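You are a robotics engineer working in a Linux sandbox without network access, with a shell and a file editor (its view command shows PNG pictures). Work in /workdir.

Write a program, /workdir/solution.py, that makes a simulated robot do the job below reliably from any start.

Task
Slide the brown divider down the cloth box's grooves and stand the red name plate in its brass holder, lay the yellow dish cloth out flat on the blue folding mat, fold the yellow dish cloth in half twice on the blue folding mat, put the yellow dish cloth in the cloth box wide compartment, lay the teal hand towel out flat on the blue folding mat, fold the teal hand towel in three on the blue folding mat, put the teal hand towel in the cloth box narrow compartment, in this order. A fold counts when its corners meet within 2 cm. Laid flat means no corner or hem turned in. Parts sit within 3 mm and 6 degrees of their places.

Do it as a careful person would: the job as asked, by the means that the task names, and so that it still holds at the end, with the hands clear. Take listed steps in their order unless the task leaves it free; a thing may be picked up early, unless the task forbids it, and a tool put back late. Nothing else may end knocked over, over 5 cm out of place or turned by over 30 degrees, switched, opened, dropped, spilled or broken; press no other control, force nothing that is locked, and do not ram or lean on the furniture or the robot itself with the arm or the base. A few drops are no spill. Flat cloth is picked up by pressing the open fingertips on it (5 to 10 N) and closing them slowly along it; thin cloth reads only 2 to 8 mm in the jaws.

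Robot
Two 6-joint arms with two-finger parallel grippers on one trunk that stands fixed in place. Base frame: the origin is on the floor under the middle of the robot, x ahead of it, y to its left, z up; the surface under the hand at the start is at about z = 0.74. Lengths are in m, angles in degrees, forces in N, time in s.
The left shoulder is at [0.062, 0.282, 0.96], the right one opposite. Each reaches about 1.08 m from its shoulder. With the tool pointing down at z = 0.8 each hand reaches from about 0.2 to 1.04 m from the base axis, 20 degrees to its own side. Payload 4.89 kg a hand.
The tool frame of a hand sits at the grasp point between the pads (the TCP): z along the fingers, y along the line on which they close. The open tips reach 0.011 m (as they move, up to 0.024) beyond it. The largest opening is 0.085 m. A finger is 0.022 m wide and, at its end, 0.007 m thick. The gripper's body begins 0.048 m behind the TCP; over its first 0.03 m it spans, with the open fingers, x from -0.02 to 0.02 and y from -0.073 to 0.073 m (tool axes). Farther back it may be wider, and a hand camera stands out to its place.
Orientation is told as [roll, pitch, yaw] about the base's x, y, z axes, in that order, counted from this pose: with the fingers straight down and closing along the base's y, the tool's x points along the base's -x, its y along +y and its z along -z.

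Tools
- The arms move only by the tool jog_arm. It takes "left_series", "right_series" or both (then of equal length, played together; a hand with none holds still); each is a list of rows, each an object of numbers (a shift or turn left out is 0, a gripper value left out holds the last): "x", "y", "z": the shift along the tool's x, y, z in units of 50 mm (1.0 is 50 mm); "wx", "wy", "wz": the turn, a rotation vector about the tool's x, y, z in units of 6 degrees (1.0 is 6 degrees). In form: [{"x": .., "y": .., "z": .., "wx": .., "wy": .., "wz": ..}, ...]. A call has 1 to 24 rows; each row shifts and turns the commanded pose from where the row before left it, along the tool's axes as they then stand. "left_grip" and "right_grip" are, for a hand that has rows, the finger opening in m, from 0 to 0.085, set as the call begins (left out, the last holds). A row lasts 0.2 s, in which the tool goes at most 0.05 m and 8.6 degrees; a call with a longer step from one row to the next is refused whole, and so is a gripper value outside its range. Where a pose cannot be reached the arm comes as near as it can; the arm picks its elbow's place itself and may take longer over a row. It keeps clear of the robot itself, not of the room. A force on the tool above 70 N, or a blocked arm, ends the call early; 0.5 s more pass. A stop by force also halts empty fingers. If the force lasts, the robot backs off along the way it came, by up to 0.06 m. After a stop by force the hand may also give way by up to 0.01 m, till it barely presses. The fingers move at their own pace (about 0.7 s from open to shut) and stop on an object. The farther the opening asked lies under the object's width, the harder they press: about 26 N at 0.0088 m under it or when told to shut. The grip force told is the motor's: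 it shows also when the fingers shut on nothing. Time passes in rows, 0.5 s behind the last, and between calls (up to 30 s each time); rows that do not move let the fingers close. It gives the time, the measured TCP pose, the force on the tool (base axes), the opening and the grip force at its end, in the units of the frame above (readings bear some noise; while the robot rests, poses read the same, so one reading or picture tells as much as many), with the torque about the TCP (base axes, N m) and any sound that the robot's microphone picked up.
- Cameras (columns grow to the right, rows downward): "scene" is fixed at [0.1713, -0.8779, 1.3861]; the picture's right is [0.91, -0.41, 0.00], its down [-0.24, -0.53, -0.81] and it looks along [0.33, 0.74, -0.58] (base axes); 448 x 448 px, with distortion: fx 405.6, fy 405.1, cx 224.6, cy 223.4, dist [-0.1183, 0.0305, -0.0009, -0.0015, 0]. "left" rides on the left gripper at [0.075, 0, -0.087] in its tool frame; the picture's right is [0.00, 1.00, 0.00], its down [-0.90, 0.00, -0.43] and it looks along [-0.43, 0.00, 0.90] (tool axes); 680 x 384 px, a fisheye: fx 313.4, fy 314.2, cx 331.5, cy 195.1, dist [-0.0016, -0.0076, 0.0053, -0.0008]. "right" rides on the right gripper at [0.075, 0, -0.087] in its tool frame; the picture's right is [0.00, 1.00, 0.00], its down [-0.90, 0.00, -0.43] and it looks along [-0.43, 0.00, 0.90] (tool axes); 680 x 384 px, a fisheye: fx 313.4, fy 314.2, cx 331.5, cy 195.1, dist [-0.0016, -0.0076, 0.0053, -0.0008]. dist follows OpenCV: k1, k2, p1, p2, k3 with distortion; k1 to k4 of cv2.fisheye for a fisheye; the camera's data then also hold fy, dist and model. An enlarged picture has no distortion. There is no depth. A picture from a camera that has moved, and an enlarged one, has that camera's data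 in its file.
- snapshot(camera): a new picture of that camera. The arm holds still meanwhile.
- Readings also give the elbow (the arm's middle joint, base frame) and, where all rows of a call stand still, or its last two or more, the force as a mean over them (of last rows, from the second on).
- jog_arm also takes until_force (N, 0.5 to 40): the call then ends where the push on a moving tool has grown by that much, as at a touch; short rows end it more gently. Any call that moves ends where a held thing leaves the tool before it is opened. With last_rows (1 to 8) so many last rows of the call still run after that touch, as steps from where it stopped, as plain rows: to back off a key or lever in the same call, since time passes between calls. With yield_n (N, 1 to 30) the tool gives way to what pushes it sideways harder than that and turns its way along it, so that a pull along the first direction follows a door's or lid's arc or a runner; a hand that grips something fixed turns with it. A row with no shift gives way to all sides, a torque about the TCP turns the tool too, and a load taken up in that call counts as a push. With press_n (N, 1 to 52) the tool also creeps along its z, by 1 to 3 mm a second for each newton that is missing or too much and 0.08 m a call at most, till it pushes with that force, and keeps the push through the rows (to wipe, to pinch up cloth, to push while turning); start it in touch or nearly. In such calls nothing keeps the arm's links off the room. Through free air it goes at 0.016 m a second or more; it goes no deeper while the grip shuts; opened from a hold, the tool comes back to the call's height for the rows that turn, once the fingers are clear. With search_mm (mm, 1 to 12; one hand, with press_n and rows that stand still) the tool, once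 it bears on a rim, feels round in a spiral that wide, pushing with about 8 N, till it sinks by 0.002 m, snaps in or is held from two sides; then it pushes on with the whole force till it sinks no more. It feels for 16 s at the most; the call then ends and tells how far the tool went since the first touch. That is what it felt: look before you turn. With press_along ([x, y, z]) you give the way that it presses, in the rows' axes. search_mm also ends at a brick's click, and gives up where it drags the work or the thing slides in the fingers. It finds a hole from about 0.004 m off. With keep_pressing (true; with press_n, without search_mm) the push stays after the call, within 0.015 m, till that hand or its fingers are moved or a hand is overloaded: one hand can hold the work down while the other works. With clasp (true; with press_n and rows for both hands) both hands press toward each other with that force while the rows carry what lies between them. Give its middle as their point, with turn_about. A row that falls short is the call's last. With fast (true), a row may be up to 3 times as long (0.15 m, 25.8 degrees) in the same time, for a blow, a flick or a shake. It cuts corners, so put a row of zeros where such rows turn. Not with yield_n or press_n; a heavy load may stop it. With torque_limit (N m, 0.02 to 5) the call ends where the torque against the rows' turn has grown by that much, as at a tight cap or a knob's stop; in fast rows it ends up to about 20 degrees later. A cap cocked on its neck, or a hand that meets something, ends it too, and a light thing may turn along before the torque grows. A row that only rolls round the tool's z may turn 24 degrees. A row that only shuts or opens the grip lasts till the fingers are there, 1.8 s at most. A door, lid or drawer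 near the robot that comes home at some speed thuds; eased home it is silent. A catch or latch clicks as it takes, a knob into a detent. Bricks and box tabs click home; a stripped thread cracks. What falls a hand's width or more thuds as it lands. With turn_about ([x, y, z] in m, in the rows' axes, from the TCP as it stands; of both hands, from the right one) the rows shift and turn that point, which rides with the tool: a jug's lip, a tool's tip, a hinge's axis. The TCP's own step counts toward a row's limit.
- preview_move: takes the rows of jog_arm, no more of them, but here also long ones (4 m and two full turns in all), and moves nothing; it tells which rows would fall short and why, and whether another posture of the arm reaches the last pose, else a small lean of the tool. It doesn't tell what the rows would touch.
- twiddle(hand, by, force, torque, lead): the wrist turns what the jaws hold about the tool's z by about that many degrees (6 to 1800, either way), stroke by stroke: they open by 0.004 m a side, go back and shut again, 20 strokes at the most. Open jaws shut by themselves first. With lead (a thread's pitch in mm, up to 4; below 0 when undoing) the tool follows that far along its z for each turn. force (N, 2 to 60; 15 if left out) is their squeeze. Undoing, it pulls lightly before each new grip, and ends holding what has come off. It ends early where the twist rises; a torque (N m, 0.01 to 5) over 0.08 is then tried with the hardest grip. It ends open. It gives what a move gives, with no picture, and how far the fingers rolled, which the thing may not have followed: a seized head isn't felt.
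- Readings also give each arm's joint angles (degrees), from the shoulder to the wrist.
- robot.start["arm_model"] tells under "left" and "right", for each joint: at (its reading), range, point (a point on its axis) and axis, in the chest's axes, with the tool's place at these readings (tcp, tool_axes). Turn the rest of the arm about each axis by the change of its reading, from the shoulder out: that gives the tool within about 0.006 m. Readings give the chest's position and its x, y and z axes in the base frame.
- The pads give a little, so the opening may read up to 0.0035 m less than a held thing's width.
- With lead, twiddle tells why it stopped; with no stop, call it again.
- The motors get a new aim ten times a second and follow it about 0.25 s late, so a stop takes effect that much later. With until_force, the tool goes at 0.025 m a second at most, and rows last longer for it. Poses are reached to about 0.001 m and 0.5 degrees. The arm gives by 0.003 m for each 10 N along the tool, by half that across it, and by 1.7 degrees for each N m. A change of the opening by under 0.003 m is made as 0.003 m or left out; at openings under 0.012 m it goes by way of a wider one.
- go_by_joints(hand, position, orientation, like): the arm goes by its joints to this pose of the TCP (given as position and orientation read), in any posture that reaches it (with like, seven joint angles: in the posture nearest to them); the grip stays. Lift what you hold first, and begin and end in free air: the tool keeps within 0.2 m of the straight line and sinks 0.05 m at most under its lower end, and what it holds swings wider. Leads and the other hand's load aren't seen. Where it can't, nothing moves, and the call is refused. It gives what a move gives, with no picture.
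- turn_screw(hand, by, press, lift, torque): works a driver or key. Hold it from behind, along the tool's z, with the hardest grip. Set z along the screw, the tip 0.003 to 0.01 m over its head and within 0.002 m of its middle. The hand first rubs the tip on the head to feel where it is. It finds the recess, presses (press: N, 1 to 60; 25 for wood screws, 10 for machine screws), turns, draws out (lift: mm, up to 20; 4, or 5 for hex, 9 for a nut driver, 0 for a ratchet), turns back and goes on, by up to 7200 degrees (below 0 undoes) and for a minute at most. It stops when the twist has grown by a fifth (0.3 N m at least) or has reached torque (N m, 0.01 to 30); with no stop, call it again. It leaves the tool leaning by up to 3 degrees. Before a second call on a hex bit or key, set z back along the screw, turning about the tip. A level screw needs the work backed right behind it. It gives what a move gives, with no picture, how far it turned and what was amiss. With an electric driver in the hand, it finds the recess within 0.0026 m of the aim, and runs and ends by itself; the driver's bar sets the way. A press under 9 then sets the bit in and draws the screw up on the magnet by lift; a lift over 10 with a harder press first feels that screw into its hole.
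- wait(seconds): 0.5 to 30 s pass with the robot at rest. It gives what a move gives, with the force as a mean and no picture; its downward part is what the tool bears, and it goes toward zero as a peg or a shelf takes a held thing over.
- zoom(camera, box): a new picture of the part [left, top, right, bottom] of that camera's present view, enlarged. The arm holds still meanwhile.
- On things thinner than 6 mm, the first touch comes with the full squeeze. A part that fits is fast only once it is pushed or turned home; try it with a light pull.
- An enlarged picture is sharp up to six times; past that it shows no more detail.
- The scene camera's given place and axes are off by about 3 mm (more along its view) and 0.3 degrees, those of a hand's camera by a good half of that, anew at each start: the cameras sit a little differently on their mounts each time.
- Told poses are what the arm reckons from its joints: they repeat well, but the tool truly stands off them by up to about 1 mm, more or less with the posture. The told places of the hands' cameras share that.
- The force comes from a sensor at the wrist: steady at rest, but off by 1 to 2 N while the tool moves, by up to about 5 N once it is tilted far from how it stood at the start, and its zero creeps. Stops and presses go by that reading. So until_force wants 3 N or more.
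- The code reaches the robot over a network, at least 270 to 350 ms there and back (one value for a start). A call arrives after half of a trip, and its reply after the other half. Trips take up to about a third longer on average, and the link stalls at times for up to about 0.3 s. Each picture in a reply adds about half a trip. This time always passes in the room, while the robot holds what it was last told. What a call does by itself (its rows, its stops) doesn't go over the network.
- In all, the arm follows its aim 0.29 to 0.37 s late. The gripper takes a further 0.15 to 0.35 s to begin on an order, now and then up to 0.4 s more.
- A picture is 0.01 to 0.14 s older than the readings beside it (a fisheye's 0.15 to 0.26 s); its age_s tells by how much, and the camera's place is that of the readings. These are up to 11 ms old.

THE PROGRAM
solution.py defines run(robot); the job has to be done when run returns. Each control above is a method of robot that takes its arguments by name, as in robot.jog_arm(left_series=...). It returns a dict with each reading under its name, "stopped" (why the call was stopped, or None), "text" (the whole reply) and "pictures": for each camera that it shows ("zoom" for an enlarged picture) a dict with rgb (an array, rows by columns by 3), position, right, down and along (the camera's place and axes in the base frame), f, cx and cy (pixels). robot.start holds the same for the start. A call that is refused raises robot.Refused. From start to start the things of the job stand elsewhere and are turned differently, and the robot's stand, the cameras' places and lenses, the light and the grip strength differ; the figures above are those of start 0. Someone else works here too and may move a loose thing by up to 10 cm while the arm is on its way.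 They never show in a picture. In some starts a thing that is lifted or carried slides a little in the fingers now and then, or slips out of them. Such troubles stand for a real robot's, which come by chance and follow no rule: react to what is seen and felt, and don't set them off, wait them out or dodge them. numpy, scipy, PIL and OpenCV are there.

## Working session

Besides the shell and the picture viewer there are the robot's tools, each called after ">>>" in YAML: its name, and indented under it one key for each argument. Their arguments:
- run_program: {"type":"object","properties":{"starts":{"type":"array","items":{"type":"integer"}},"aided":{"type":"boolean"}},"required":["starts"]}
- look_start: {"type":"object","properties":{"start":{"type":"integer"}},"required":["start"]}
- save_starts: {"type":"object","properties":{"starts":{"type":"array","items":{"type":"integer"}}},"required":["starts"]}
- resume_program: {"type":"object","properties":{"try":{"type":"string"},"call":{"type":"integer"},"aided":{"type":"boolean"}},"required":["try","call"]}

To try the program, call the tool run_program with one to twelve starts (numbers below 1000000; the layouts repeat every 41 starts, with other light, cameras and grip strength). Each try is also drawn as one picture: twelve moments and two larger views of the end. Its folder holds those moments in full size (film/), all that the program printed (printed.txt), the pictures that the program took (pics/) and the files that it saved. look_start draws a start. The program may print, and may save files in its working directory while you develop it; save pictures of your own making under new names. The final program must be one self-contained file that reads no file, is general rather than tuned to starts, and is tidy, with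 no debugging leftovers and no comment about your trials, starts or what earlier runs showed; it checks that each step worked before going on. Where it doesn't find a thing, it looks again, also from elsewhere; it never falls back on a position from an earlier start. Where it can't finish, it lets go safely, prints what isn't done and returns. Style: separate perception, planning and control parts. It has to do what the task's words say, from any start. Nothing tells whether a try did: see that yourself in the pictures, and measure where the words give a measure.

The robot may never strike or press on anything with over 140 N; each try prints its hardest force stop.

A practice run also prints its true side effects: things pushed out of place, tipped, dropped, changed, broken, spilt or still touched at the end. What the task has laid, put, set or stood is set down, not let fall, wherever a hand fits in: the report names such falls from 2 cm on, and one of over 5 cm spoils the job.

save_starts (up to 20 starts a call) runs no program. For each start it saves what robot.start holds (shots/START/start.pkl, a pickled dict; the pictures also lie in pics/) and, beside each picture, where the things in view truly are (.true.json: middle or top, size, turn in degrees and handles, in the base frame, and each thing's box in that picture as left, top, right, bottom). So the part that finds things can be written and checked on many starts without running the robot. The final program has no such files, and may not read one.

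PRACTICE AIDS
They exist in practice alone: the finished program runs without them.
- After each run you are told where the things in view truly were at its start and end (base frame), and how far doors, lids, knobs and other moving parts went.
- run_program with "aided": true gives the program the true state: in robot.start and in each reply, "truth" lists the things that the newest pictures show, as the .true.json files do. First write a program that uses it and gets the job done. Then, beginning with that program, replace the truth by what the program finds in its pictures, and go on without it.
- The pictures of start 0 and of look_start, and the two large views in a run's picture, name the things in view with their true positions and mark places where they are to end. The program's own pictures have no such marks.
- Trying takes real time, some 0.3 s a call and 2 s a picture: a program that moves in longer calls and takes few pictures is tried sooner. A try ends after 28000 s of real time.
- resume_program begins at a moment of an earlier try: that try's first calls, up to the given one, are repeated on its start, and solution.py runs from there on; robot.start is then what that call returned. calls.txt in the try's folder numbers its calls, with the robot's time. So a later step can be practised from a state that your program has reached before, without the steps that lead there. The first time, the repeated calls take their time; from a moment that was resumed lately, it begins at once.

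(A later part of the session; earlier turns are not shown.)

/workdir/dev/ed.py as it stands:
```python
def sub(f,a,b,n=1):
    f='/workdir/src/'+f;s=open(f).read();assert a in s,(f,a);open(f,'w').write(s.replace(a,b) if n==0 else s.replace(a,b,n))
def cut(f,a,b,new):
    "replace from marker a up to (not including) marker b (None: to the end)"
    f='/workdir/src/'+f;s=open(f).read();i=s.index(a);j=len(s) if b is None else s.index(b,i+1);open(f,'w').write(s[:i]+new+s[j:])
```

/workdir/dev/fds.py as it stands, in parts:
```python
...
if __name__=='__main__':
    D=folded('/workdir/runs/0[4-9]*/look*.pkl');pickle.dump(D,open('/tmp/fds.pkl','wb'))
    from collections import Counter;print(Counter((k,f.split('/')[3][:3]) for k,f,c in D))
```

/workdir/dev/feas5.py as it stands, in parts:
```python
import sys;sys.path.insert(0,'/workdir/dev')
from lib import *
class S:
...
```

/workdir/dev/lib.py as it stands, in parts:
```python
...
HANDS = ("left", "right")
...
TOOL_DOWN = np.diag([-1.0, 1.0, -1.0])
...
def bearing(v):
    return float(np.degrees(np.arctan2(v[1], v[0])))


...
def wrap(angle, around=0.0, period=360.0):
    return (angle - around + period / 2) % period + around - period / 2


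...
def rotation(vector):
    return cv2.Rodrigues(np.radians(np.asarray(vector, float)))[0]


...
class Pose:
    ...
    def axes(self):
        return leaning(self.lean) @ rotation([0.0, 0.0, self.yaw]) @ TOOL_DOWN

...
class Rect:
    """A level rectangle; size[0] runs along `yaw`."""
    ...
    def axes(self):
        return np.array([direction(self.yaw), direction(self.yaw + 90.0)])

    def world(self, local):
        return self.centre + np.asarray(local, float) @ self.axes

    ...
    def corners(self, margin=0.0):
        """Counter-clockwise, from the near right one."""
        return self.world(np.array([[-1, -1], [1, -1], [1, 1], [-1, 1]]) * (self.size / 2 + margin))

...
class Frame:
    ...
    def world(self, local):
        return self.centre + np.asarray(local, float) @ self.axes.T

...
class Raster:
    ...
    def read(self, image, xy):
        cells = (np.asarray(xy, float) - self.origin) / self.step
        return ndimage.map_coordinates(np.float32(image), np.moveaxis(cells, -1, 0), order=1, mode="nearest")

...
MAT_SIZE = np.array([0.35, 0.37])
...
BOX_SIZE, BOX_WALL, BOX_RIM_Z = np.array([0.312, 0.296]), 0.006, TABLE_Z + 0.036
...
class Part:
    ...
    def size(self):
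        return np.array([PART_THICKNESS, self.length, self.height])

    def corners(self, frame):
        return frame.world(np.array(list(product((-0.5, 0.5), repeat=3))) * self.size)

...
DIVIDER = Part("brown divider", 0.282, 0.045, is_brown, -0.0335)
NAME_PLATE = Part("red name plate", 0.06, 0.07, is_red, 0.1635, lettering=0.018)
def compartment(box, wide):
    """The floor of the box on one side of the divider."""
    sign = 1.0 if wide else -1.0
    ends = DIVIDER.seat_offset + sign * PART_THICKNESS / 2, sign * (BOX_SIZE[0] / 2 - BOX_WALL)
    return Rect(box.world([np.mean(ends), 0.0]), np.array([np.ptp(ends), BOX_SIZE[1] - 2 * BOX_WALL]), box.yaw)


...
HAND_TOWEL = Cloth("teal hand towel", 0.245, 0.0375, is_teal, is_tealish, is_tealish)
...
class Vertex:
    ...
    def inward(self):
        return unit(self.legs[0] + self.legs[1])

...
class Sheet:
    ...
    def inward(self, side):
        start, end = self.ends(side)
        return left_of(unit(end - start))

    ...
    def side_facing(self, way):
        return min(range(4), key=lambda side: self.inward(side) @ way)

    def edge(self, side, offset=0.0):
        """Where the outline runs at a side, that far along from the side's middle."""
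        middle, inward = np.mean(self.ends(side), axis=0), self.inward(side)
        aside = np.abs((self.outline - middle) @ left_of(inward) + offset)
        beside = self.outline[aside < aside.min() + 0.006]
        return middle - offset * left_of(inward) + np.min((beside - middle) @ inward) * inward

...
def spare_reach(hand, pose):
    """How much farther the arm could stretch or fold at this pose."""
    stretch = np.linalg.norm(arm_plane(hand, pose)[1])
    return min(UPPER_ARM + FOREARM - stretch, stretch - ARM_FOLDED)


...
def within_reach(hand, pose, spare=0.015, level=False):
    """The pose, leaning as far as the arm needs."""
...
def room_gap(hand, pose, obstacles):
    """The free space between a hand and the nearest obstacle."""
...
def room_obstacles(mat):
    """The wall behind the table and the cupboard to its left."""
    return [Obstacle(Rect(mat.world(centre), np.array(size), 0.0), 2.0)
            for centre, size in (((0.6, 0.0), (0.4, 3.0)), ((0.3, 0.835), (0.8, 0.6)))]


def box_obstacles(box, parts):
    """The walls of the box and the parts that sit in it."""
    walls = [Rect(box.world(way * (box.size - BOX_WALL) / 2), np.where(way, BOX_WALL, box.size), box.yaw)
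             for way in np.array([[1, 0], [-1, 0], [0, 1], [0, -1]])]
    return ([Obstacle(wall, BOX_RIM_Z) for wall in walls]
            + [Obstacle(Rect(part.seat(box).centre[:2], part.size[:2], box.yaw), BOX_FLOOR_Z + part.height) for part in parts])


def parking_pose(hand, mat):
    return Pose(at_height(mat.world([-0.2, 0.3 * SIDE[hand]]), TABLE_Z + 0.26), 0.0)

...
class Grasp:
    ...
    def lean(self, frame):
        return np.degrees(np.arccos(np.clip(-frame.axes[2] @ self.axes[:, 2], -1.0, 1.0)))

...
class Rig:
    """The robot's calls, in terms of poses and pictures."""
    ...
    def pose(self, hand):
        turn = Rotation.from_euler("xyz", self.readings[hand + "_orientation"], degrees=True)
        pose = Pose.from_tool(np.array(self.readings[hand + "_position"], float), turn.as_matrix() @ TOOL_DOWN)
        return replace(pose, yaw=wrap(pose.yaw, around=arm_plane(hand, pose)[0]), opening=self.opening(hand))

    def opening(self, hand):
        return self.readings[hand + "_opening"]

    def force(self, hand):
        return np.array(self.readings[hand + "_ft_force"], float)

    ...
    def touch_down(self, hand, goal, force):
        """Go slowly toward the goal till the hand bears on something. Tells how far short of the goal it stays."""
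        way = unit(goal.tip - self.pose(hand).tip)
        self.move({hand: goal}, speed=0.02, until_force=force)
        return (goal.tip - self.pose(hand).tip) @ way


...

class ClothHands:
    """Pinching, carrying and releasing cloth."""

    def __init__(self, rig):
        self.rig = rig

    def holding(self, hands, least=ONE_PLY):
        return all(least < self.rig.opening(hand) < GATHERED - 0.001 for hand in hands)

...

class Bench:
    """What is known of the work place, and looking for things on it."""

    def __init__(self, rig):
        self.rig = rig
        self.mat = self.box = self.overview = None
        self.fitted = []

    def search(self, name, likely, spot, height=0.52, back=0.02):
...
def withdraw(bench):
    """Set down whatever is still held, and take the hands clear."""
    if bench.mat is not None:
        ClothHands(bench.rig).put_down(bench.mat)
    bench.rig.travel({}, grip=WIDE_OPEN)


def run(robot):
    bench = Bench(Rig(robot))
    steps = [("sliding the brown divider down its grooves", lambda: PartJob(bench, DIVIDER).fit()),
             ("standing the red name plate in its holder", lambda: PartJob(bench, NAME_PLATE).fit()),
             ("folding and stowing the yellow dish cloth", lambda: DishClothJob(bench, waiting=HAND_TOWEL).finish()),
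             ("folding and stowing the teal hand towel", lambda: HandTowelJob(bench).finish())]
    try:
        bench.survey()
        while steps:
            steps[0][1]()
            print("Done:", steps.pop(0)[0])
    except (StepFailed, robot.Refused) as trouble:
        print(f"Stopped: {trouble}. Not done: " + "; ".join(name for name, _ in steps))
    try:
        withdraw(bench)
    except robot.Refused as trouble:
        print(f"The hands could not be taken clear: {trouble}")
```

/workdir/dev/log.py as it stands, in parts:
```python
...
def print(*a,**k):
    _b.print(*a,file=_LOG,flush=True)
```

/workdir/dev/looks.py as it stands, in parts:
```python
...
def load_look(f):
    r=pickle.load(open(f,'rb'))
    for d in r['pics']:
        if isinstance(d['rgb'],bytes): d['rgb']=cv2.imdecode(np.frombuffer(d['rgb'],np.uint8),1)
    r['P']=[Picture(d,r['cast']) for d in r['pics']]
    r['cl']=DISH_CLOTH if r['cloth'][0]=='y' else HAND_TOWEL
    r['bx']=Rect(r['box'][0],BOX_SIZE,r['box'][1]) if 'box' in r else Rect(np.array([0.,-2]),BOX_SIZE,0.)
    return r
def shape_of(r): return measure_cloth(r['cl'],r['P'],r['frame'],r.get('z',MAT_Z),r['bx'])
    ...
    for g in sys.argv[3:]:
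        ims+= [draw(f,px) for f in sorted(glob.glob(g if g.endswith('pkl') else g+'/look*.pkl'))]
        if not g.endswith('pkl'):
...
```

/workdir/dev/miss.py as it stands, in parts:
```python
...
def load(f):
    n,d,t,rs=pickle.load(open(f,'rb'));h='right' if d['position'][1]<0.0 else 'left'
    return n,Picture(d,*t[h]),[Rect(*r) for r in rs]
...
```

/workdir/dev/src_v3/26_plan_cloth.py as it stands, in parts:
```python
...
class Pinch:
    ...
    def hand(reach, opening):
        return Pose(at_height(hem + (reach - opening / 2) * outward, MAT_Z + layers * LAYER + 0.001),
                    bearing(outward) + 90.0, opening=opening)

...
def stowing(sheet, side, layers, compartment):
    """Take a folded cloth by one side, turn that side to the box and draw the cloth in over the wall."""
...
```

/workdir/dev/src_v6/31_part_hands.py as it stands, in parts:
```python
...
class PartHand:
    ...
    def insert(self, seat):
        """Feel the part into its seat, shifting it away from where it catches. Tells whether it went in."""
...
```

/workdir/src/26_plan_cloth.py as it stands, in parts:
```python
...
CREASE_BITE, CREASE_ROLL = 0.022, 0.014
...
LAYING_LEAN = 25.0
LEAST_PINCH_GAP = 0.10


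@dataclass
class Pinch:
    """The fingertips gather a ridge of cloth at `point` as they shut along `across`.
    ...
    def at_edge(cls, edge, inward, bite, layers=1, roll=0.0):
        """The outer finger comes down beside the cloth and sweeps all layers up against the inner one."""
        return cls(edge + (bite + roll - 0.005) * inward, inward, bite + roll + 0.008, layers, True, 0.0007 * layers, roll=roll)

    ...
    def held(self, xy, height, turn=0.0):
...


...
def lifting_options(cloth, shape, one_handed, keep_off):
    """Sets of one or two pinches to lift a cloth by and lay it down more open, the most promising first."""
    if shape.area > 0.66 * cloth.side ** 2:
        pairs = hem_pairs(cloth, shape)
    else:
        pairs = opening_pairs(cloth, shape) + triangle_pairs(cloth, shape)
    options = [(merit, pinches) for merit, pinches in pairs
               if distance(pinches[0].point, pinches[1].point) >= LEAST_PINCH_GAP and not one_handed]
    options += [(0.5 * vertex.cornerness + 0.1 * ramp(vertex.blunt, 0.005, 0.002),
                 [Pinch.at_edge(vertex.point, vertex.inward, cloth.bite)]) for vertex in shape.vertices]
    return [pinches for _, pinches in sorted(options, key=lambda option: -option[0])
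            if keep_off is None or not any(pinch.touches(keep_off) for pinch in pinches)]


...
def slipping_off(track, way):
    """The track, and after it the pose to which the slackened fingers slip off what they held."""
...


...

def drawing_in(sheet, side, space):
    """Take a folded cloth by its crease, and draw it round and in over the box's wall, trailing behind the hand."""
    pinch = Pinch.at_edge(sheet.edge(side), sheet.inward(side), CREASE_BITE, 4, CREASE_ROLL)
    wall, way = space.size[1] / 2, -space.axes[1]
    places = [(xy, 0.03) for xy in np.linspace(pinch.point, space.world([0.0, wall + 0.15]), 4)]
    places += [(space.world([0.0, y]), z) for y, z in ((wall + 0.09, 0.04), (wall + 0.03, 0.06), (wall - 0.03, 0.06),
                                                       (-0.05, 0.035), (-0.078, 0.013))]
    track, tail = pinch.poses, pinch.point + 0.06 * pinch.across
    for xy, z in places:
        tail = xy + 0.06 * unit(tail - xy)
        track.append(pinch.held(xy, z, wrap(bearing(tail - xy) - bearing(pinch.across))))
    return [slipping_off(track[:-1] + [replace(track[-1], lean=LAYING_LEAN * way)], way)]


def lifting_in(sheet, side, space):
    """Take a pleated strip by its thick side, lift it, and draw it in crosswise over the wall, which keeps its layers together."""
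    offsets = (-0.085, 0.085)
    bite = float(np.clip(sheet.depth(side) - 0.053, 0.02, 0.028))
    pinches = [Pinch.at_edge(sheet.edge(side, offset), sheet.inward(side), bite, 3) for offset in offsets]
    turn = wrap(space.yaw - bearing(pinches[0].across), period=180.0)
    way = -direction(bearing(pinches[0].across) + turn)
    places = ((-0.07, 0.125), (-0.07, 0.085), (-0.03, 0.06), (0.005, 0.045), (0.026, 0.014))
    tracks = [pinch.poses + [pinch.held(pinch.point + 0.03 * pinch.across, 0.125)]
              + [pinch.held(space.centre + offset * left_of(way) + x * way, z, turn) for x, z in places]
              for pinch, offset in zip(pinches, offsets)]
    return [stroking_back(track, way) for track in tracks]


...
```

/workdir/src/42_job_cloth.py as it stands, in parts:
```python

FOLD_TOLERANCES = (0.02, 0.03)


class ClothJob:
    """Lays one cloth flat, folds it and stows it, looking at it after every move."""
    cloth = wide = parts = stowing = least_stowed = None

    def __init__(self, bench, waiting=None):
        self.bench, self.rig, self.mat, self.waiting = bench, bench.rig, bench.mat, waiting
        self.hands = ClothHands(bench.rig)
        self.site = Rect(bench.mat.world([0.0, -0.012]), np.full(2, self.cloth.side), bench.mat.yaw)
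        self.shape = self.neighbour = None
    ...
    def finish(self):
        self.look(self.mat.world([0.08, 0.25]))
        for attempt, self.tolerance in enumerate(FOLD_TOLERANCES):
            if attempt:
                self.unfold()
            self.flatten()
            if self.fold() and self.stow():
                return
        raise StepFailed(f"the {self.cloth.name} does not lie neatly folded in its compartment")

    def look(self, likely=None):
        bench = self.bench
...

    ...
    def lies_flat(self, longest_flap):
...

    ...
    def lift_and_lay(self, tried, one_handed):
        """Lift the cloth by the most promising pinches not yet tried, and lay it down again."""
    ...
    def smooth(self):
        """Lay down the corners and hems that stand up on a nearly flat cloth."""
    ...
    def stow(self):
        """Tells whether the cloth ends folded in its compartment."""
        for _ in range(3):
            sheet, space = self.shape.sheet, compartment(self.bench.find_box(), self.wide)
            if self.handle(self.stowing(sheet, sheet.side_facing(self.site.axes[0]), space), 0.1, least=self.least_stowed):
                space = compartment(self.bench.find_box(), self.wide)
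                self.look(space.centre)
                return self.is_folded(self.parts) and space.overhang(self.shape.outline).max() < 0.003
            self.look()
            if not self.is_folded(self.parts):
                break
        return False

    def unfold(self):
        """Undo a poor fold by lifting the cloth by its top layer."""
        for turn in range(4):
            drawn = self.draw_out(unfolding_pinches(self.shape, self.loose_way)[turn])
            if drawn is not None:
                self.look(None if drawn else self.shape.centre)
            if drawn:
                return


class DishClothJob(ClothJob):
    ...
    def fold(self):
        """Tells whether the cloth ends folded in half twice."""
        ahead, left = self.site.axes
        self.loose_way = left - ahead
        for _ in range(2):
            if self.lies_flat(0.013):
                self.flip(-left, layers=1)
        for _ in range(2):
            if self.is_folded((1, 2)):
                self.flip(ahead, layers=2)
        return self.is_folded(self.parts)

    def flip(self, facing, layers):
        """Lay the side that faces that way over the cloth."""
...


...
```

View /tmp/m.png

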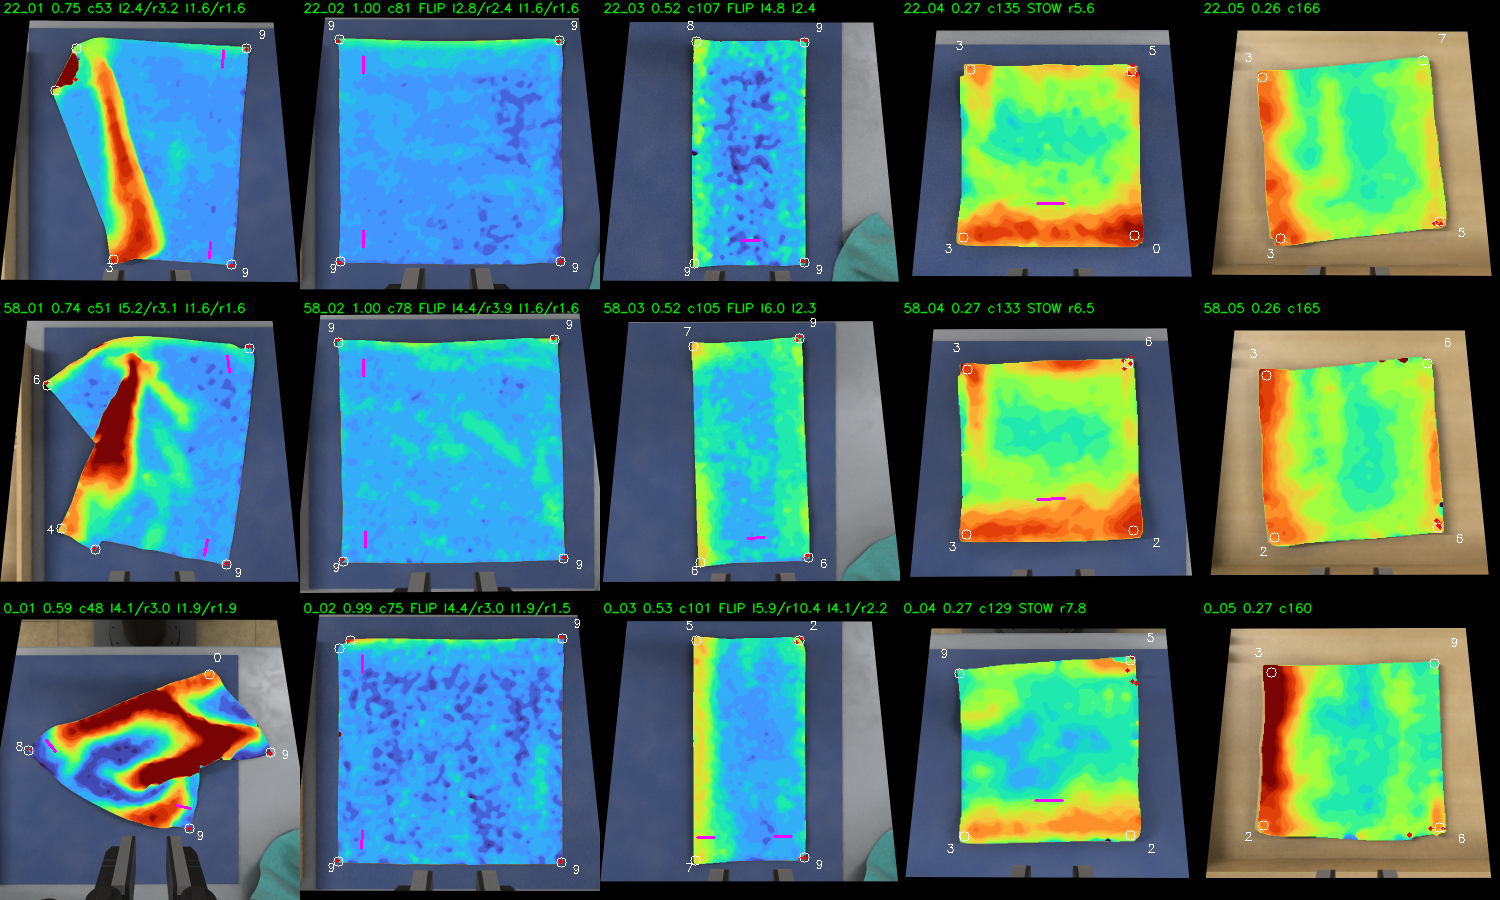

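```bash
cd /workdir; cat > /tmp/e2.py <<'EOF'
import sys;sys.path.insert(0,'/workdir/dev')
from ed import *
f='26_plan_cloth.py'
cut(f,"def drawing_in","def lifting_in",'''def drawing_in(sheet, space):
    """Take a folded cloth by the crease that faces the box, and draw it in over the wall, trailing behind the hand."""
    wall, way = space.size[1] / 2, -space.axes[1]
    side = sheet.side_facing(way)
    pinch = Pinch.at_edge(sheet.edge(side), sheet.inward(side), CREASE_BITE, 4, CREASE_ROLL)
    turn = wrap(bearing(-way) - bearing(pinch.across))
    places = ((wall + 0.15, 0.03), (wall + 0.09, 0.04), (wall + 0.03, 0.06), (wall - 0.03, 0.06), (-0.05, 0.035), (-0.078, 0.013))
    *drawn, last = (pinch.held(space.world([0.0, y]), z, turn) for y, z in places)
    return [slipping_off(pinch.poses + drawn + [replace(last, lean=LAYING_LEAN * way)], way)]


''')
sub(f,"def lifting_in(sheet, side, space):","def lifting_in(sheet, space):")
sub(f,"    offsets = (-0.085, 0.085)\n","    side, offsets = sheet.side_facing(space.axes[0]), (-0.085, 0.085)\n")
f='42_job_cloth.py'
sub(f,"self.loose_way = left - ahead","self.loose_way = left + ahead")
sub(f,"self.flip(-left, layers=1)","self.flip(-ahead, layers=1)")
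sub(f,"self.flip(ahead, layers=2)","self.flip(-left, layers=2)")
sub(f,"self.stowing(sheet, sheet.side_facing(self.site.axes[0]), space)","self.stowing(sheet, space)")
EOF
python3 /tmp/e2.py; dev/build.sh; cat src/22_plan_parts.py src/31_part_hands.py src/41_job_parts.py; cat dev/feas5.py
```

```text
built
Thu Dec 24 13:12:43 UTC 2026
# =============================================================================
# Planning: the divider and the name plate
# =============================================================================

FITTING_HAND = "right"
GRIP_DEPTH, APPROACH, MOST_LEAN = 0.021, 0.052, 52.0


@dataclass
class Grasp:
    """A hand's hold on a part: its shut fingertips and its axes in the part's frame, and the width it takes."""
    hand: str
    tip: np.ndarray
    axes: np.ndarray
    width: float

    @property
    def opening(self):
        return self.width + 0.014

    def pose(self, frame, back=0.0):
        axes = frame.axes @ self.axes
        pose = Pose.from_tool(frame.world(self.tip) - (TIP_REACH + back) * axes[:, 2], axes)
        return replace(pose, yaw=wrap(pose.yaw, around=arm_plane(self.hand, pose)[0]), opening=self.opening)

    def lean(self, frame):
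        return np.degrees(np.arccos(np.clip(-frame.axes[2] @ self.axes[:, 2], -1.0, 1.0)))

    def kept_above(self, frame, floor):
        """Drawn back so far that no corner of a fingertip is under the floor."""
        rises = frame.axes[2] @ self.axes
        shortening = 0.013 * (self.width / WIDE_OPEN) ** 2.3
        lowest = frame.world(self.tip)[2] - shortening * rises[2] - FINGER_HALF_WIDTH * abs(rises[0])
        lowest -= (self.width / 2 + FINGERTIP) * abs(rises[1])
        return replace(self, tip=self.tip + max(floor - lowest, 0.0) / rises[2] * self.axes[:, 2])


@dataclass
class Leg:
    """One hand takes a part from one frame to another."""
    grasp: Grasp
    start: Frame
    goal: Frame


def possible_grasps(part, hands):
    """Grasps across each size of the part that fits the jaws, from all round; each with its handicap."""
    places = (0.0, -0.04, 0.04, -0.08, 0.08) if part.length > 0.2 else (0.0,)
    for axis, angle in product(np.flatnonzero(part.size < WIDE_OPEN - 0.014), range(0, 360, 5)):
        closing = np.eye(3)[axis]
        fingers = rotation(angle * closing) @ np.eye(3)[axis - 1]
        beyond = GRIP_DEPTH - np.min((part.size / 2 - [0.0, 0.0, 0.6 * part.lettering]) / np.abs(fingers).clip(1e-6))
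        for hand, along, sign in product(hands, places, (1, -1)):
            tip = [0.0, along, 0.6 * part.lettering] + beyond * fingers
            axes = np.column_stack([sign * np.cross(closing, fingers), sign * closing, fingers])
            yield Grasp(hand, tip, axes, part.size[axis]), 200 * abs(along) + 30 * (hand != FITTING_HAND) + 30 * part.size[axis]


def can_hold(part, grasp, frame, obstacles):
    """Whether the hand reaches the part in this frame, with room for itself and for lifting it."""
    poses = [grasp.pose(frame), grasp.pose(frame, back=APPROACH), grasp.pose(frame.raised(0.045))]
    centres, radii = hand_spheres(grasp.hand, poses[0])
    from_part = np.linalg.norm((np.abs(frame.local(centres)) - part.size / 2).clip(0), axis=1) - radii
    return (from_part[radii > 0.018].min() > ROOM_CLEARANCE
            and all(spare_reach(grasp.hand, pose) > 0.008 and room_gap(grasp.hand, pose, obstacles) > 0.0
                    and abs(pose.yaw - arm_plane(grasp.hand, pose)[0]) < WRIST_RANGE for pose in poses))


def plan_leg(part, start, goal, hands, obstacles, taker=None):
    """The Leg with the most upright grasp that works at both ends and leaves room for a taker; or None."""
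    options = [(np.hypot(grasp.lean(start), grasp.lean(end)) + handicap - np.trace(start.axes.T @ end.axes), grasp, end)
               for grasp, handicap in possible_grasps(part, hands) if grasp.lean(start) < MOST_LEAN
               for end in part.alike(goal) if grasp.lean(end) < MOST_LEAN]
    floor = max(part.corners(start)[:, 2].min() - 0.002, TABLE_Z)
    beside = {taker.grasp.hand: taker.grasp.pose(taker.start)} if taker else {}
    for _, grasp, end in sorted(options, key=lambda option: option[0]):
        grasp = grasp.kept_above(start, floor)
        if (can_hold(part, grasp, start, obstacles) and can_hold(part, grasp, end, obstacles)
                and hand_gap({grasp.hand: grasp.pose(end), **beside}) > 2 * HAND_CLEARANCE):
            return Leg(grasp, start, end)
    return None


def lying_on(mat):
    """A part flat on the mat, its top toward the robot."""
    return Frame(at_height(mat.world([0.0, -0.02]), MAT_Z + PART_THICKNESS / 2), rotation([0.0, -90.0, 0.0]))


def plan_fitting(part, place, seat, mat, obstacles):
    """Legs to the seat: one, or two if a long part has to change hands to be turned up; none if neither works."""
    direct = plan_leg(part, place, seat, HANDS, obstacles)
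    if direct or part.length < 0.2:
        return [direct] if direct else []
    between_hands = Frame(at_height(mat.world([-0.03, 0.0]), TABLE_Z + 0.13), rotation([45, 0, 0]) @ rotation([0, 0, 90]))
    second = plan_leg(part, between_hands, seat, [FITTING_HAND], obstacles)
    first = second and plan_leg(part, place, between_hands, [OTHER[FITTING_HAND]], obstacles, second)
    return [first, second] if first else []


def carrying_frames(part, start, goal, obstacles):
    """The part raised over both ends of its way: just clear of what stands between, higher if it is to be turned."""
    way = np.linspace(start.centre, goal.centre, 20)
    level = max([BOX_RIM_Z] + [obstacle.top for obstacle in obstacles if obstacle.top < TABLE_Z + 0.1
                               and obstacle.footprint.overhang(way).min() < part.length / 2 + 0.02]) + 0.012
    if np.trace(start.axes.T @ goal.axes) < 2.7:
        level += 0.06
    return [frame.raised(max(level - part.corners(frame)[:, 2].min(), 0.0)) for frame in (start, goal)]


def pressing_poses(part, seat):
    """Shut fingertips on the part's top edge: near both ends of a long part, on the middle of a short one."""
    places = (-0.3, 0.3) if part.length > 0.2 else (0.0,)
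    return [within_reach(FITTING_HAND, Pose(seat.world([0.0, share, 0.5] * part.size), bearing(seat.axes[:, 0])), spare=0.008)
            for share in places]


SEATING_FORCE = 9.0


class PartHand:
    """Picking up a part, carrying it and feeling it into its seat."""

    def __init__(self, rig, grasp):
        self.rig, self.grasp, self.hand = rig, grasp, grasp.hand

    def holding(self):
        return -0.0042 < self.rig.opening(self.hand) - self.grasp.width < 0.003

    def held_frame(self):
        pose = self.rig.pose(self.hand)
        axes = pose.axes @ self.grasp.axes.T
        return Frame(pose.tip - axes @ self.grasp.tip, axes)

    def take(self, frame, **others):
        """Feel down onto the part, more narrowly if a finger meets something, and grip it. Tells whether it is held."""
        rig, hand, grasp = self.rig, self.hand, self.grasp
        if not rig.travel({hand: grasp.pose(frame, back=APPROACH), **others}, grip={hand: grasp.opening}):
            return False
        short = rig.touch_down(hand, grasp.pose(frame), 5.0)
        if short > 0.003:
            rig.move({hand: grasp.pose(frame, back=short + 0.002)}, grip=grasp.width + 0.006)
            short = rig.touch_down(hand, grasp.pose(frame), 8.0)
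        if short < GRIP_DEPTH - 0.006:
            rig.hold([hand], grip=max(grasp.width - 0.015, 0.0))
        self.grasp = replace(grasp, tip=grasp.tip - short * grasp.axes[:, 2])
        return self.holding()

    def carry(self, frame, speed=0.2):
        goal = within_reach(self.hand, self.grasp.pose(frame), spare=0.004)
        return not self.rig.move({self.hand: goal}, speed=speed) and self.holding()

    def set_down(self, frame):
        self.carry(frame.raised(0.012), speed=0.1)
        self.rig.touch_down(self.hand, self.grasp.pose(frame.raised(-0.002)), 4.0)

    def feel_in(self, aim):
        """Lower the part past the rim in stages. Tells None if it went in; else the twist of what it caught on."""
        rig, hand = self.rig, self.hand
        rim = BOX_RIM_Z - BOX_FLOOR_Z
        self.carry(aim.raised(rim + 0.012), speed=0.1)
        free = rig.steady_torque(hand)
        for depth, force in ((0.0035, 4.0), (0.010, SEATING_FORCE), (0.018, SEATING_FORCE)):
            short = rig.touch_down(hand, self.grasp.pose(aim.raised(rim - depth)), force)
            twist = (rig.steady_torque(hand) - free) @ aim.axes[:, 0]
            if short > 0.0027 or abs(twist) > 0.15:
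                return twist
        rig.touch_down(hand, self.grasp.pose(aim.raised(-0.004)), SEATING_FORCE)
        return None

    def insert(self, seat):
        """Feel the part into its seat, shifting it away from where it catches. Tells whether it went in."""
        away = None
        for across, along in ((0, 0), (0, 1.4), (0, -1.4), (0, 2.8), (-3.5, 0), (3.5, 0), (0, -2.8), (0, 4.2)):
            twist = self.feel_in(seat.moved(np.array([across, along * (away or 0.0), 0.0]) / 1000.0))
            if twist is None or not self.holding():
                return self.holding()
            away = away or -np.copysign(1.0, twist)
        self.carry(seat.raised(BOX_RIM_Z - BOX_FLOOR_Z + 0.03), speed=0.1)
        return False

    def let_go(self):
        self.rig.hold([self.hand], grip=self.grasp.opening)
        self.rig.move({self.hand: self.grasp.pose(self.held_frame(), back=APPROACH)}, speed=0.1)


def press_home(rig, poses):
    """Push on a part's top edge. Tells how far above the poses it was felt at most."""
    heights = []
    for pose in poses:
        rig.travel({FITTING_HAND: pose.shifted(z=0.03)}, clear=pose.tip[2] + 0.03, grip=0.0)
        heights.append(rig.touch_down(FITTING_HAND, pose.shifted(z=-0.005), SEATING_FORCE) - 0.005)
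    return max(heights)


class PartJob:
    """Takes a part from wherever it stands or has fallen and fits it into the box."""

    def __init__(self, bench, part):
        self.bench, self.rig, self.part = bench, bench.rig, part
        self.likely = bench.mat.world([0.6 * MAT_SIZE[0], -0.1])

    def fit(self):
        bench, rig, part = self.bench, self.rig, self.part
        for _ in range(9):
            seat = part.seat(bench.find_box())
            place = bench.find_part(part, self.likely)
            self.likely = place.centre[:2]
            started = part.offset(place, seat) < 0.006 and part.corners(place)[:, 2].max() < BOX_FLOOR_Z + part.height + 0.02
            if started and press_home(rig, pressing_poses(part, seat)) < 0.002:
                bench.fitted.append(part)
                return
            legs = plan_fitting(part, place, seat, bench.mat, rig.obstacles)
            if legs:
                self.bring_to_seat(legs)
            else:
                self.lay_on_mat(place)
        raise StepFailed(f"the {part.name} does not sit in its place")

    def carry(self, hand, goal):
        """Lift the held part and bring it over the goal. Tells whether it is still held."""
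        lifted, over = carrying_frames(self.part, hand.held_frame(), goal, self.rig.obstacles)
        arrived = hand.carry(lifted, speed=0.1) and hand.carry(over)
        self.likely = hand.held_frame().centre[:2]
        return arrived

    def fetch(self, leg):
        """Pick the part up and carry it over the leg's goal. Tells the hand; or None."""
        hand = PartHand(self.rig, leg.grasp)
        if hand.take(leg.start) and self.carry(hand, leg.goal):
            return hand
        self.give_up(hand)
        return None

    def give_up(self, hand):
        """Let go; what is still held is first lowered till it rests on something."""
        if hand.holding():
            self.rig.touch_down(hand.hand, self.rig.pose(hand.hand).at(TABLE_Z), 4.0)
        hand.let_go()

    def lay_on_mat(self, place):
        """Move a part that cannot go straight to its seat to where it is easy to take."""
        leg = plan_leg(self.part, place, lying_on(self.bench.mat), HANDS, self.rig.obstacles)
        if leg is None:
            raise StepFailed(f"the {self.part.name} lies where no hand can take it")
        hand = self.fetch(leg)
        if hand:
            hand.set_down(leg.goal)
            hand.let_go()

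    def change_hands(self, giver, leg):
        """The other hand takes the part and carries it over the leg's goal. Tells that hand; or None."""
        rig, taker = self.rig, PartHand(self.rig, leg.grasp)
        if not taker.take(leg.start, **{giver.hand: rig.pose(giver.hand)}):
            giver, taker = taker, giver
        giver.let_go()
        rig.travel({taker.hand: rig.pose(taker.hand)})
        if taker.hand == leg.grasp.hand and self.carry(taker, leg.goal):
            return taker
        self.give_up(taker)
        return None

    def bring_to_seat(self, legs):
        bench, part = self.bench, self.part
        hand = self.fetch(legs[0])
        if hand and len(legs) > 1:
            hand = self.change_hands(hand, legs[1])
        if hand is None:
            return
        seat = legs[-1].goal
        for _ in range(2):
            if box_stayed(self.rig.snapshot(hand.hand), bench.box):
                break
            seat = max(part.alike(part.seat(bench.find_box())), key=lambda frame: np.trace(frame.axes.T @ seat.axes))
            self.carry(hand, seat)
        if hand.holding() and hand.insert(seat):
            hand.let_go()
            return
        if hand.holding():
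            self.carry(hand, Frame(lying_on(bench.mat).centre, seat.axes))
        self.give_up(hand)


import sys;sys.path.insert(0,'/workdir/dev')
from lib import *
class S:
    def __init__(s,r):
        c=r.corners();s.outline=np.concatenate([np.linspace(a,b,200)[:-1] for a,b in zip(c,np.roll(c,-1,0))]);s.sheet=Sheet(s.outline)
    def height_near(s,xy): return 0.003
M=[(.52,-.13),(.52,-.08),(.52,.02),(.57,-.13),(.57,.07),(.62,-.13),(.67,-.13),(.67,.02)]
def rep(tr,mat,ob):
    p=assign_hands(tr,{h:parking_pose(h,mat) for h in HANDS},ob)
    if p is None: return 'NONE'
    return ''.join(h[0] for h in p[0])+'%d/%d'%(max(distance(p[0][h].lean,t[0].lean) for h,t in zip(p[0],tr)),max(distance(q[h].lean,t[k].lean) for k,q in enumerate(p) for h,t in zip(p[0],tr)))
for m in M:
  for yaw in (-3,3):
    mat=Rect(np.array(m),MAT_SIZE,0.);box=Rect(mat.world([0.0075,-0.35]),BOX_SIZE,0.)
    ob=room_obstacles(mat)+box_obstacles(box,[DIVIDER,NAME_PLATE]);c=mat.world([0,-0.012])
    R=lambda o,s:S(Rect(c+np.array(o),np.array(s),yaw))
    f=R([0,0],[.284,.284]);h=R([0,.071],[.284,.142]);q=R([-.071,.071],[.142,.142]);t=R([0,0],[.245,.245]);z=R([-.083,0],[.079,.245])
    print(m,yaw,'F1',rep(flipping(DISH_CLOTH,f,f.sheet.side_facing([0,-1]),1,(.03,.03)),mat,ob),'F2',rep(flipping(DISH_CLOTH,h,h.sheet.side_facing([1,0]),2,(.012,.03),0.006),mat,ob),
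      'SY',rep(drawing_in(q.sheet,q.sheet.side_facing([1,0]),compartment(box,True)),mat,ob),'F3',rep(pleating(HAND_TOWEL,t.sheet,t.sheet.side_facing([1,0])),mat,ob),
      'ST',rep(lifting_in(z.sheet,z.sheet.side_facing([1,0]),compartment(box,False)),mat,ob))
```

```bash
cd /workdir; cat > /tmp/e3.py <<'EOF'
import sys;sys.path.insert(0,'/workdir/dev')
from ed import *
f='42_job_cloth.py'
sub(f,"FOLD_TOLERANCES = (0.02, 0.03)","FOLD_TOLERANCES = (0.016, 0.018, 0.02, 0.03)")
sub(f,'''            if attempt:
                self.unfold()
''','''            if attempt:
                self.begin_anew()
''')
sub(f,'''    def unfold(self):''','''    def begin_anew(self):
        if self.shape.area < MOSTLY_OPEN * self.cloth.side ** 2:
            self.unfold()
        elif self.lies_flat(0.008):
            self.lift_and_lay([], one_handed=False)
            self.look()
        self.smooth()

    def unfold(self):''')
f='26_plan_cloth.py'
sub(f,"shape.area > 0.66 * cloth.side","shape.area > MOSTLY_OPEN * cloth.side")
sub(f,"LEAST_PINCH_GAP = 0.10\n","LEAST_PINCH_GAP = 0.10\nMOSTLY_OPEN = 0.66                    # share of the cloth's area\n")
EOF
python3 /tmp/e3.py; dev/build.sh
python3 - <<'EOF'
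s=open('/workdir/dev/feas5.py').read()
s=s.replace("h=R([0,.071],[.284,.142]);q=R([-.071,.071]","h=R([.071,0],[.142,.284]);q=R([.071,.071]")
s=s.replace("f.sheet.side_facing([0,-1]),1,(.03,.03))","f.sheet.side_facing([-1,0]),1)").replace("h.sheet.side_facing([1,0]),2,(.012,.03),0.006)","h.sheet.side_facing([0,-1]),2)")
s=s.replace("q.sheet,q.sheet.side_facing([1,0]),","q.sheet,").replace("z.sheet,z.sheet.side_facing([1,0]),","z.sheet,")
open('/workdir/dev/feas5.py','w').write(s)
EOF
python3 dev/feas5.py
cat > dev/dry.py <<'EOF'
# fake robot + recorded shapes: exercises the cloth job's branches
import sys,glob,pickle,random,os,traceback;sys.path.insert(0,'/workdir/dev')
from looks import *
import lib
class Fake:
    class Refused(Exception): pass
    def __init__(s):
        s.start=dict(pickle.load(open('/workdir/shots/0/start.pkl','rb')));s.r=dict(s.start);s.n=0
    def jog_arm(s,**a):
        s.n+=1
        assert set(a)<={'left_series','right_series','left_grip','right_grip','press_n','until_force','keep_pressing'},a.keys()
        assert len({len(a[k]) for k in a if 'series' in k})==1
        for h in HANDS:
            if h+'_series' not in a:
                assert h+'_grip' not in a;continue
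            rows=a[h+'_series'];assert 1<=len(rows)<=24
            R=Rotation.from_euler('xyz',s.r[h+'_orientation'],degrees=True).as_matrix()@TOOL_DOWN;p=np.array(s.r[h+'_position'],float)
            for q in rows:
                d=np.array([q.get(k,0) for k in 'xyz'])*.05;w=np.array([q.get('w'+k,0) for k in 'xyz'])*6
                assert np.linalg.norm(d)<=.05 and np.linalg.norm(w)<=8.6,(d,w)
                p=p+R@d;R=R@rotation(w)
            s.r[h+'_position']=p.tolist();s.r[h+'_orientation']=Rotation.from_matrix(R@TOOL_DOWN).as_euler('xyz',degrees=True).tolist()
            s.r[h+'_ft_force']=[0,0,a.get('press_n',0)]
            if h+'_grip' in a:
                assert 0<=a[h+'_grip']<=.085
                s.r[h+'_opening']=a[h+'_grip'] or (0.0029 if random.random()<0.9 else 0.0)
        return dict(s.r,stopped=None)
    def wait(s,seconds): return dict(s.r,stopped=None)
def seq(d): return [f for f in sorted(glob.glob('/workdir/runs/'+d+'/look*.pkl'))]
CACHE={}
def shp(f):
    if f not in CACHE: CACHE[f]=shape_of(load_look(f))
    return CACHE[f]
hit=set()
def tr(fr,ev,arg):
    if fr.f_code.co_filename.endswith('lib.py') and fr.f_code.co_firstlineno>FIRST:
        def loc(fr,ev,arg): hit.add(fr.f_lineno);return loc
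        return loc
SRC=open('/workdir/dev/lib.py').read().split('\n');FIRST=SRC.index('class ClothHands:')
for d,m,J in (('072_start22',(.52,-.03),DishClothJob),('072_start63',(.52,-.03),DishClothJob),('072_start16',(.57,-.03),HandTowelJob),('072_start21',(.57,-.03),HandTowelJob)):
  for seed in range(int(sys.argv[1]) if len(sys.argv)>1 else 2):
    random.seed(seed);F=seq(d);it=iter(F)
    rig=Rig(Fake());b=Bench(rig);b.mat=Rect(np.array(m),MAT_SIZE,0.);b.box=Rect(b.mat.world([.0075,-.35]),BOX_SIZE,0.)
    rig.obstacles=room_obstacles(b.mat)+box_obstacles(b.box,[DIVIDER,NAME_PLATE]);rig.parking={h:parking_pose(h,b.mat) for h in HANDS}
    b.find_box=lambda:b.box;b.find_cloth=lambda *a,**k:shp(next(it,None) or random.choice(F[1:]))
    lib.spot_cloth=lambda *a:Rect(b.mat.world([0,.35 if random.random()<.8 else .15]),np.array([.1,.1]),0).corners()
    sys.settrace(tr)
    try: J(b,HAND_TOWEL).finish();print(d,seed,'done',rig.robot.n)
    except StepFailed as e: print(d,seed,e,rig.robot.n)
    withdraw(b);sys.settrace(None)
a=SRC.index('class Bench:');z=SRC.index('class ClothJob:');e=SRC.index('def run(robot):')
for n,l in enumerate(SRC,1):
    if (FIRST<n<a or z<n<e) and n not in hit and l.startswith('        ') and not l.strip().startswith(('"""','else','With','Returns')): print('unrun',n,l)
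EOF
time python3 dev/dry.py 2
```

```text
built
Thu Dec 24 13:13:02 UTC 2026
(0.52, -0.13) -3 F1 lr0/0 F2 l0/0 SY r0/0 F3 rl0/1 ST NONE
(0.52, -0.13) 3 F1 lr0/0 F2 l0/0 SY r0/0 F3 rl0/2 ST NONE
(0.52, -0.08) -3 F1 lr0/0 F2 l0/0 SY r0/0 F3 rl0/0 ST NONE
(0.52, -0.08) 3 F1 lr0/0 F2 l0/0 SY r0/0 F3 rl0/0 ST NONE
(0.52, 0.02) -3 F1 lr0/0 F2 l0/0 SY r0/0 F3 rl0/0 ST NONE
(0.52, 0.02) 3 F1 lr0/0 F2 l0/0 SY r0/0 F3 rl0/0 ST NONE
(0.57, -0.13) -3 F1 lr0/0 F2 l0/0 SY r0/0 F3 rl0/0 ST NONE
(0.57, -0.13) 3 F1 lr0/0 F2 l0/0 SY r0/0 F3 rl0/0 ST NONE
(0.57, 0.07) -3 F1 lr0/0 F2 l0/0 SY r0/0 F3 rl0/0 ST NONE
(0.57, 0.07) 3 F1 lr0/0 F2 l0/0 SY r0/0 F3 rl0/0 ST NONE
(0.62, -0.13) -3 F1 lr0/8 F2 r0/0 SY r0/0 F3 rl0/0 ST NONE
(0.62, -0.13) 3 F1 lr0/4 F2 r0/0 SY r0/0 F3 rl0/0 ST NONE
(0.67, -0.13) -3 F1 lr0/18 F2 r0/0 SY r0/0 F3 rl0/0 ST NONE
(0.67, -0.13) 3 F1 lr0/13 F2 r0/0 SY r0/0 F3 rl0/0 ST NONE
(0.67, 0.02) -3 F1 lr0/5 F2 l0/0 SY r0/0 F3 rl0/0 ST NONE
(0.67, 0.02) 3 F1 lr0/7 F2 l0/0 SY r0/0 F3 rl0/0 ST NONE
072_start22 0 the yellow dish cloth offers no edge to take it by 69
072_start22 1 the yellow dish cloth offers no edge to take it by 156
072_start63 0 the yellow dish cloth does not lie neatly folded in its compartment 477
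072_start63 1 the yellow dish cloth does not lie neatly folded in its compartment 384
072_start16 0 the teal hand towel offers no edge to take it by 31
072_start16 1 the teal hand towel offers no edge to take it by 99
072_start21 0 the teal hand towel does not lie neatly folded in its compartment 848
072_start21 1 the teal hand towel does not lie neatly folded in its compartment 840
unrun 1760             self.rig.shift(hands, z=0.002, grip=0.0)
unrun 1770             return None
unrun 1814             return False
unrun 1819             self.stroke_back(*ending)
unrun 1826         self.bear_down(shut, STROKE_FORCE)
unrun 1827         self.gather(shut, opened, 2, STROKE_FORCE)
unrun 1828         self.rig.shift(opened, z=0.03, speed=0.06)
unrun 1851         middle = np.mean([rig.pose(hand).tip[:2] for hand in hands], axis=0)
unrun 1852         shift = mat.world(np.clip(mat.local(middle), -0.06, 0.06)) - middle
unrun 1853         rig.travel({hand: within_reach(hand, replace(rig.pose(hand).shifted(shift).at(MAT_Z + 0.02), lean=np.zeros(2)))
unrun 1854                     for hand in hands})
unrun 1855         self.release(hands)
unrun 2058                 return
unrun 2095         if not self.lies_flat(0.013):
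unrun 2096             raise StepFailed(f"the {self.cloth.name} does not lie flat")
unrun 2156         raise NotImplementedError
real	1m1.932s
user	1m1.778s
sys	0m2.131s
```

```bash
cd /workdir; python3 - <<'EOF'
import sys;sys.path.insert(0,'/workdir/dev')
from ed import *
sub('26_plan_cloth.py',"(0.005, 0.045), (0.026, 0.014))","(0.003, 0.045), (0.021, 0.014))")
EOF
dev/build.sh; python3 dev/feas5.py | awk '{print $1,$2,$3,$NF}'; python3 dev/dry.py 1 | grep -v 'put_down' | head -20; ls shots | sort -n | tr '\n' ' '
```

```text
built
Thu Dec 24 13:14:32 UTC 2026
(0.52, -0.13) -3 rl6/6
(0.52, -0.13) 3 rl6/6
(0.52, -0.08) -3 rl0/0
(0.52, -0.08) 3 rl0/0
(0.52, 0.02) -3 rl0/0
(0.52, 0.02) 3 rl0/0
(0.57, -0.13) -3 rl0/3
(0.57, -0.13) 3 rl0/3
(0.57, 0.07) -3 rl0/0
(0.57, 0.07) 3 rl0/0
(0.62, -0.13) -3 rl0/10
(0.62, -0.13) 3 rl0/10
(0.67, -0.13) -3 NONE
(0.67, -0.13) 3 NONE
(0.67, 0.02) -3 rl0/0
(0.67, 0.02) 3 rl0/0
072_start22 0 the yellow dish cloth offers no edge to take it by 69
072_start63 0 the yellow dish cloth does not lie neatly folded in its compartment 477
072_start16 0 the teal hand towel offers no edge to take it by 31
072_start21 0 the teal hand towel does not lie neatly folded in its compartment 848
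unrun 1760             self.rig.shift(hands, z=0.002, grip=0.0)
unrun 1770             return None
unrun 1773             self.creep(opened, force)
unrun 1814             return False
unrun 1819             self.stroke_back(*ending)
unrun 1826         self.bear_down(shut, STROKE_FORCE)
unrun 1827         self.gather(shut, opened, 2, STROKE_FORCE)
unrun 1828         self.rig.shift(opened, z=0.03, speed=0.06)
unrun 1851         middle = np.mean([rig.pose(hand).tip[:2] for hand in hands], axis=0)
unrun 1852         shift = mat.world(np.clip(mat.local(middle), -0.06, 0.06)) - middle
unrun 1853         rig.travel({hand: within_reach(hand, replace(rig.pose(hand).shifted(shift).at(MAT_Z + 0.02), lean=np.zeros(2)))
unrun 1854                     for hand in hands})
unrun 1855         self.release(hands)
unrun 2058                 return
unrun 2095         if not self.lies_flat(0.013):
unrun 2096             raise StepFailed(f"the {self.cloth.name} does not lie flat")
0 1 2 3 4 5 6 7 8 9 10 11 12 13 14 15 16 17 18 19 20 21 22 23 24 25 26 27 28 29 30 31 32 33 34 35 36 37 38 39 40 41 42 48 58 63 
```

```bash
cd /workdir; cat > /tmp/d.py <<'EOF'
exec(open('/workdir/dev/feas5.py').read().split('for m in M')[0])
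m=(.67,-.13)
mat=Rect(np.array(m),MAT_SIZE,0.);box=Rect(mat.world([0.0075,-0.35]),BOX_SIZE,0.)
ob=room_obstacles(mat)+box_obstacles(box,[DIVIDER,NAME_PLATE]);c=mat.world([0,-0.012])
z=S(Rect(c+[-.083,0],np.array([.079,.245]),0))
T=lifting_in(z.sheet,compartment(box,False))
for h,t in zip(('right','left'),T):
    for p in t:
        q=within_reach(h,p,spare=0.008,level=p.opening>0)
        print(h,p.tip.round(3),round(p.yaw),q.lean.round(1),round(spare_reach(h,q),3),[round(room_gap(h,replace(q,yaw=q.yaw+k),ob),4) for k in (0,180)])
EOF
python3 /tmp/d.py
```

```text
right [ 0.618 -0.227  0.751] 270 [ 3.5 -0. ] 0.321 [np.float64(0.0916), np.float64(0.0606)]
right [ 0.618 -0.227  0.746] 270 [ 3.5 -0. ] 0.321 [np.float64(0.0906), np.float64(0.056)]
right [ 0.618 -0.227  0.746] 270 [ 3.5 -0. ] 0.321 [np.float64(0.0906), np.float64(0.056)]
right [ 0.606 -0.227  0.746] 270 [ 5.7 -0. ] 0.323 [np.float64(0.0905), np.float64(0.0573)]
right [ 0.576 -0.227  0.867] 270 [0. 0.] 0.304 [np.float64(0.136), np.float64(0.136)]
right [ 0.514 -0.565  0.867] 270 [0. 0.] 0.234 [np.float64(0.0911), np.float64(0.0911)]
right [ 0.514 -0.565  0.827] 270 [0. 0.] 0.218 [np.float64(0.0512), np.float64(0.0512)]
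right [ 0.554 -0.565  0.802] 270 [0. 0.] 0.249 [np.float64(0.0339), np.float64(0.0339)]
right [ 0.587 -0.565  0.787] 270 [0. 0.] 0.277 [np.float64(0.0419), np.float64(0.0419)]
right [ 0.605 -0.565  0.756] 270 [0. 0.] 0.289 [np.float64(0.0065), np.float64(0.0065)]
right [ 0.603 -0.565  0.756] 270 [0. 0.] 0.287 [np.float64(0.0039), np.float64(0.0039)]
right [ 0.596 -0.565  0.756] 270 [0. 0.] 0.28 [np.float64(0.0039), np.float64(0.0039)]
left [ 0.618 -0.057  0.751] 270 [ 3.5 -0. ] 0.178 [np.float64(0.1986), np.float64(0.1876)]
left [ 0.618 -0.057  0.746] 270 [ 3.5 -0. ] 0.179 [np.float64(0.1985), np.float64(0.1854)]
left [ 0.618 -0.057  0.746] 270 [ 3.5 -0. ] 0.179 [np.float64(0.1985), np.float64(0.1854)]
left [ 0.606 -0.057  0.746] 270 [ 5.7 -0. ] 0.18 [np.float64(0.1991), np.float64(0.1853)]
left [ 0.576 -0.057  0.867] 270 [0. 0.] 0.201 [np.float64(0.2176), np.float64(0.2176)]
left [ 0.514 -0.395  0.867] 270 [-3.4  6.1] 0.009 [np.float64(0.0912), np.float64(0.0912)]
left [ 0.514 -0.395  0.827] 270 [-2.9  5.2] 0.011 [np.float64(0.0513), np.float64(0.0513)]
left [ 0.554 -0.395  0.802] 270 [-4.7  7.7] 0.008 [np.float64(0.0332), np.float64(0.0332)]
left [ 0.587 -0.395  0.787] 270 [-7.1 10.9] 0.01 [np.float64(0.0441), np.float64(0.0441)]
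left [ 0.605 -0.395  0.756] 270 [-8.3 12.5] 0.01 [np.float64(0.0129), np.float64(0.0129)]
left [ 0.603 -0.395  0.756] 270 [ 0. 18.] 0.011 [np.float64(0.0019), np.float64(0.0019)]
left [ 0.596 -0.395  0.756] 270 [ 0. 17.] 0.011 [np.float64(0.0021), np.float64(0.0021)]
```

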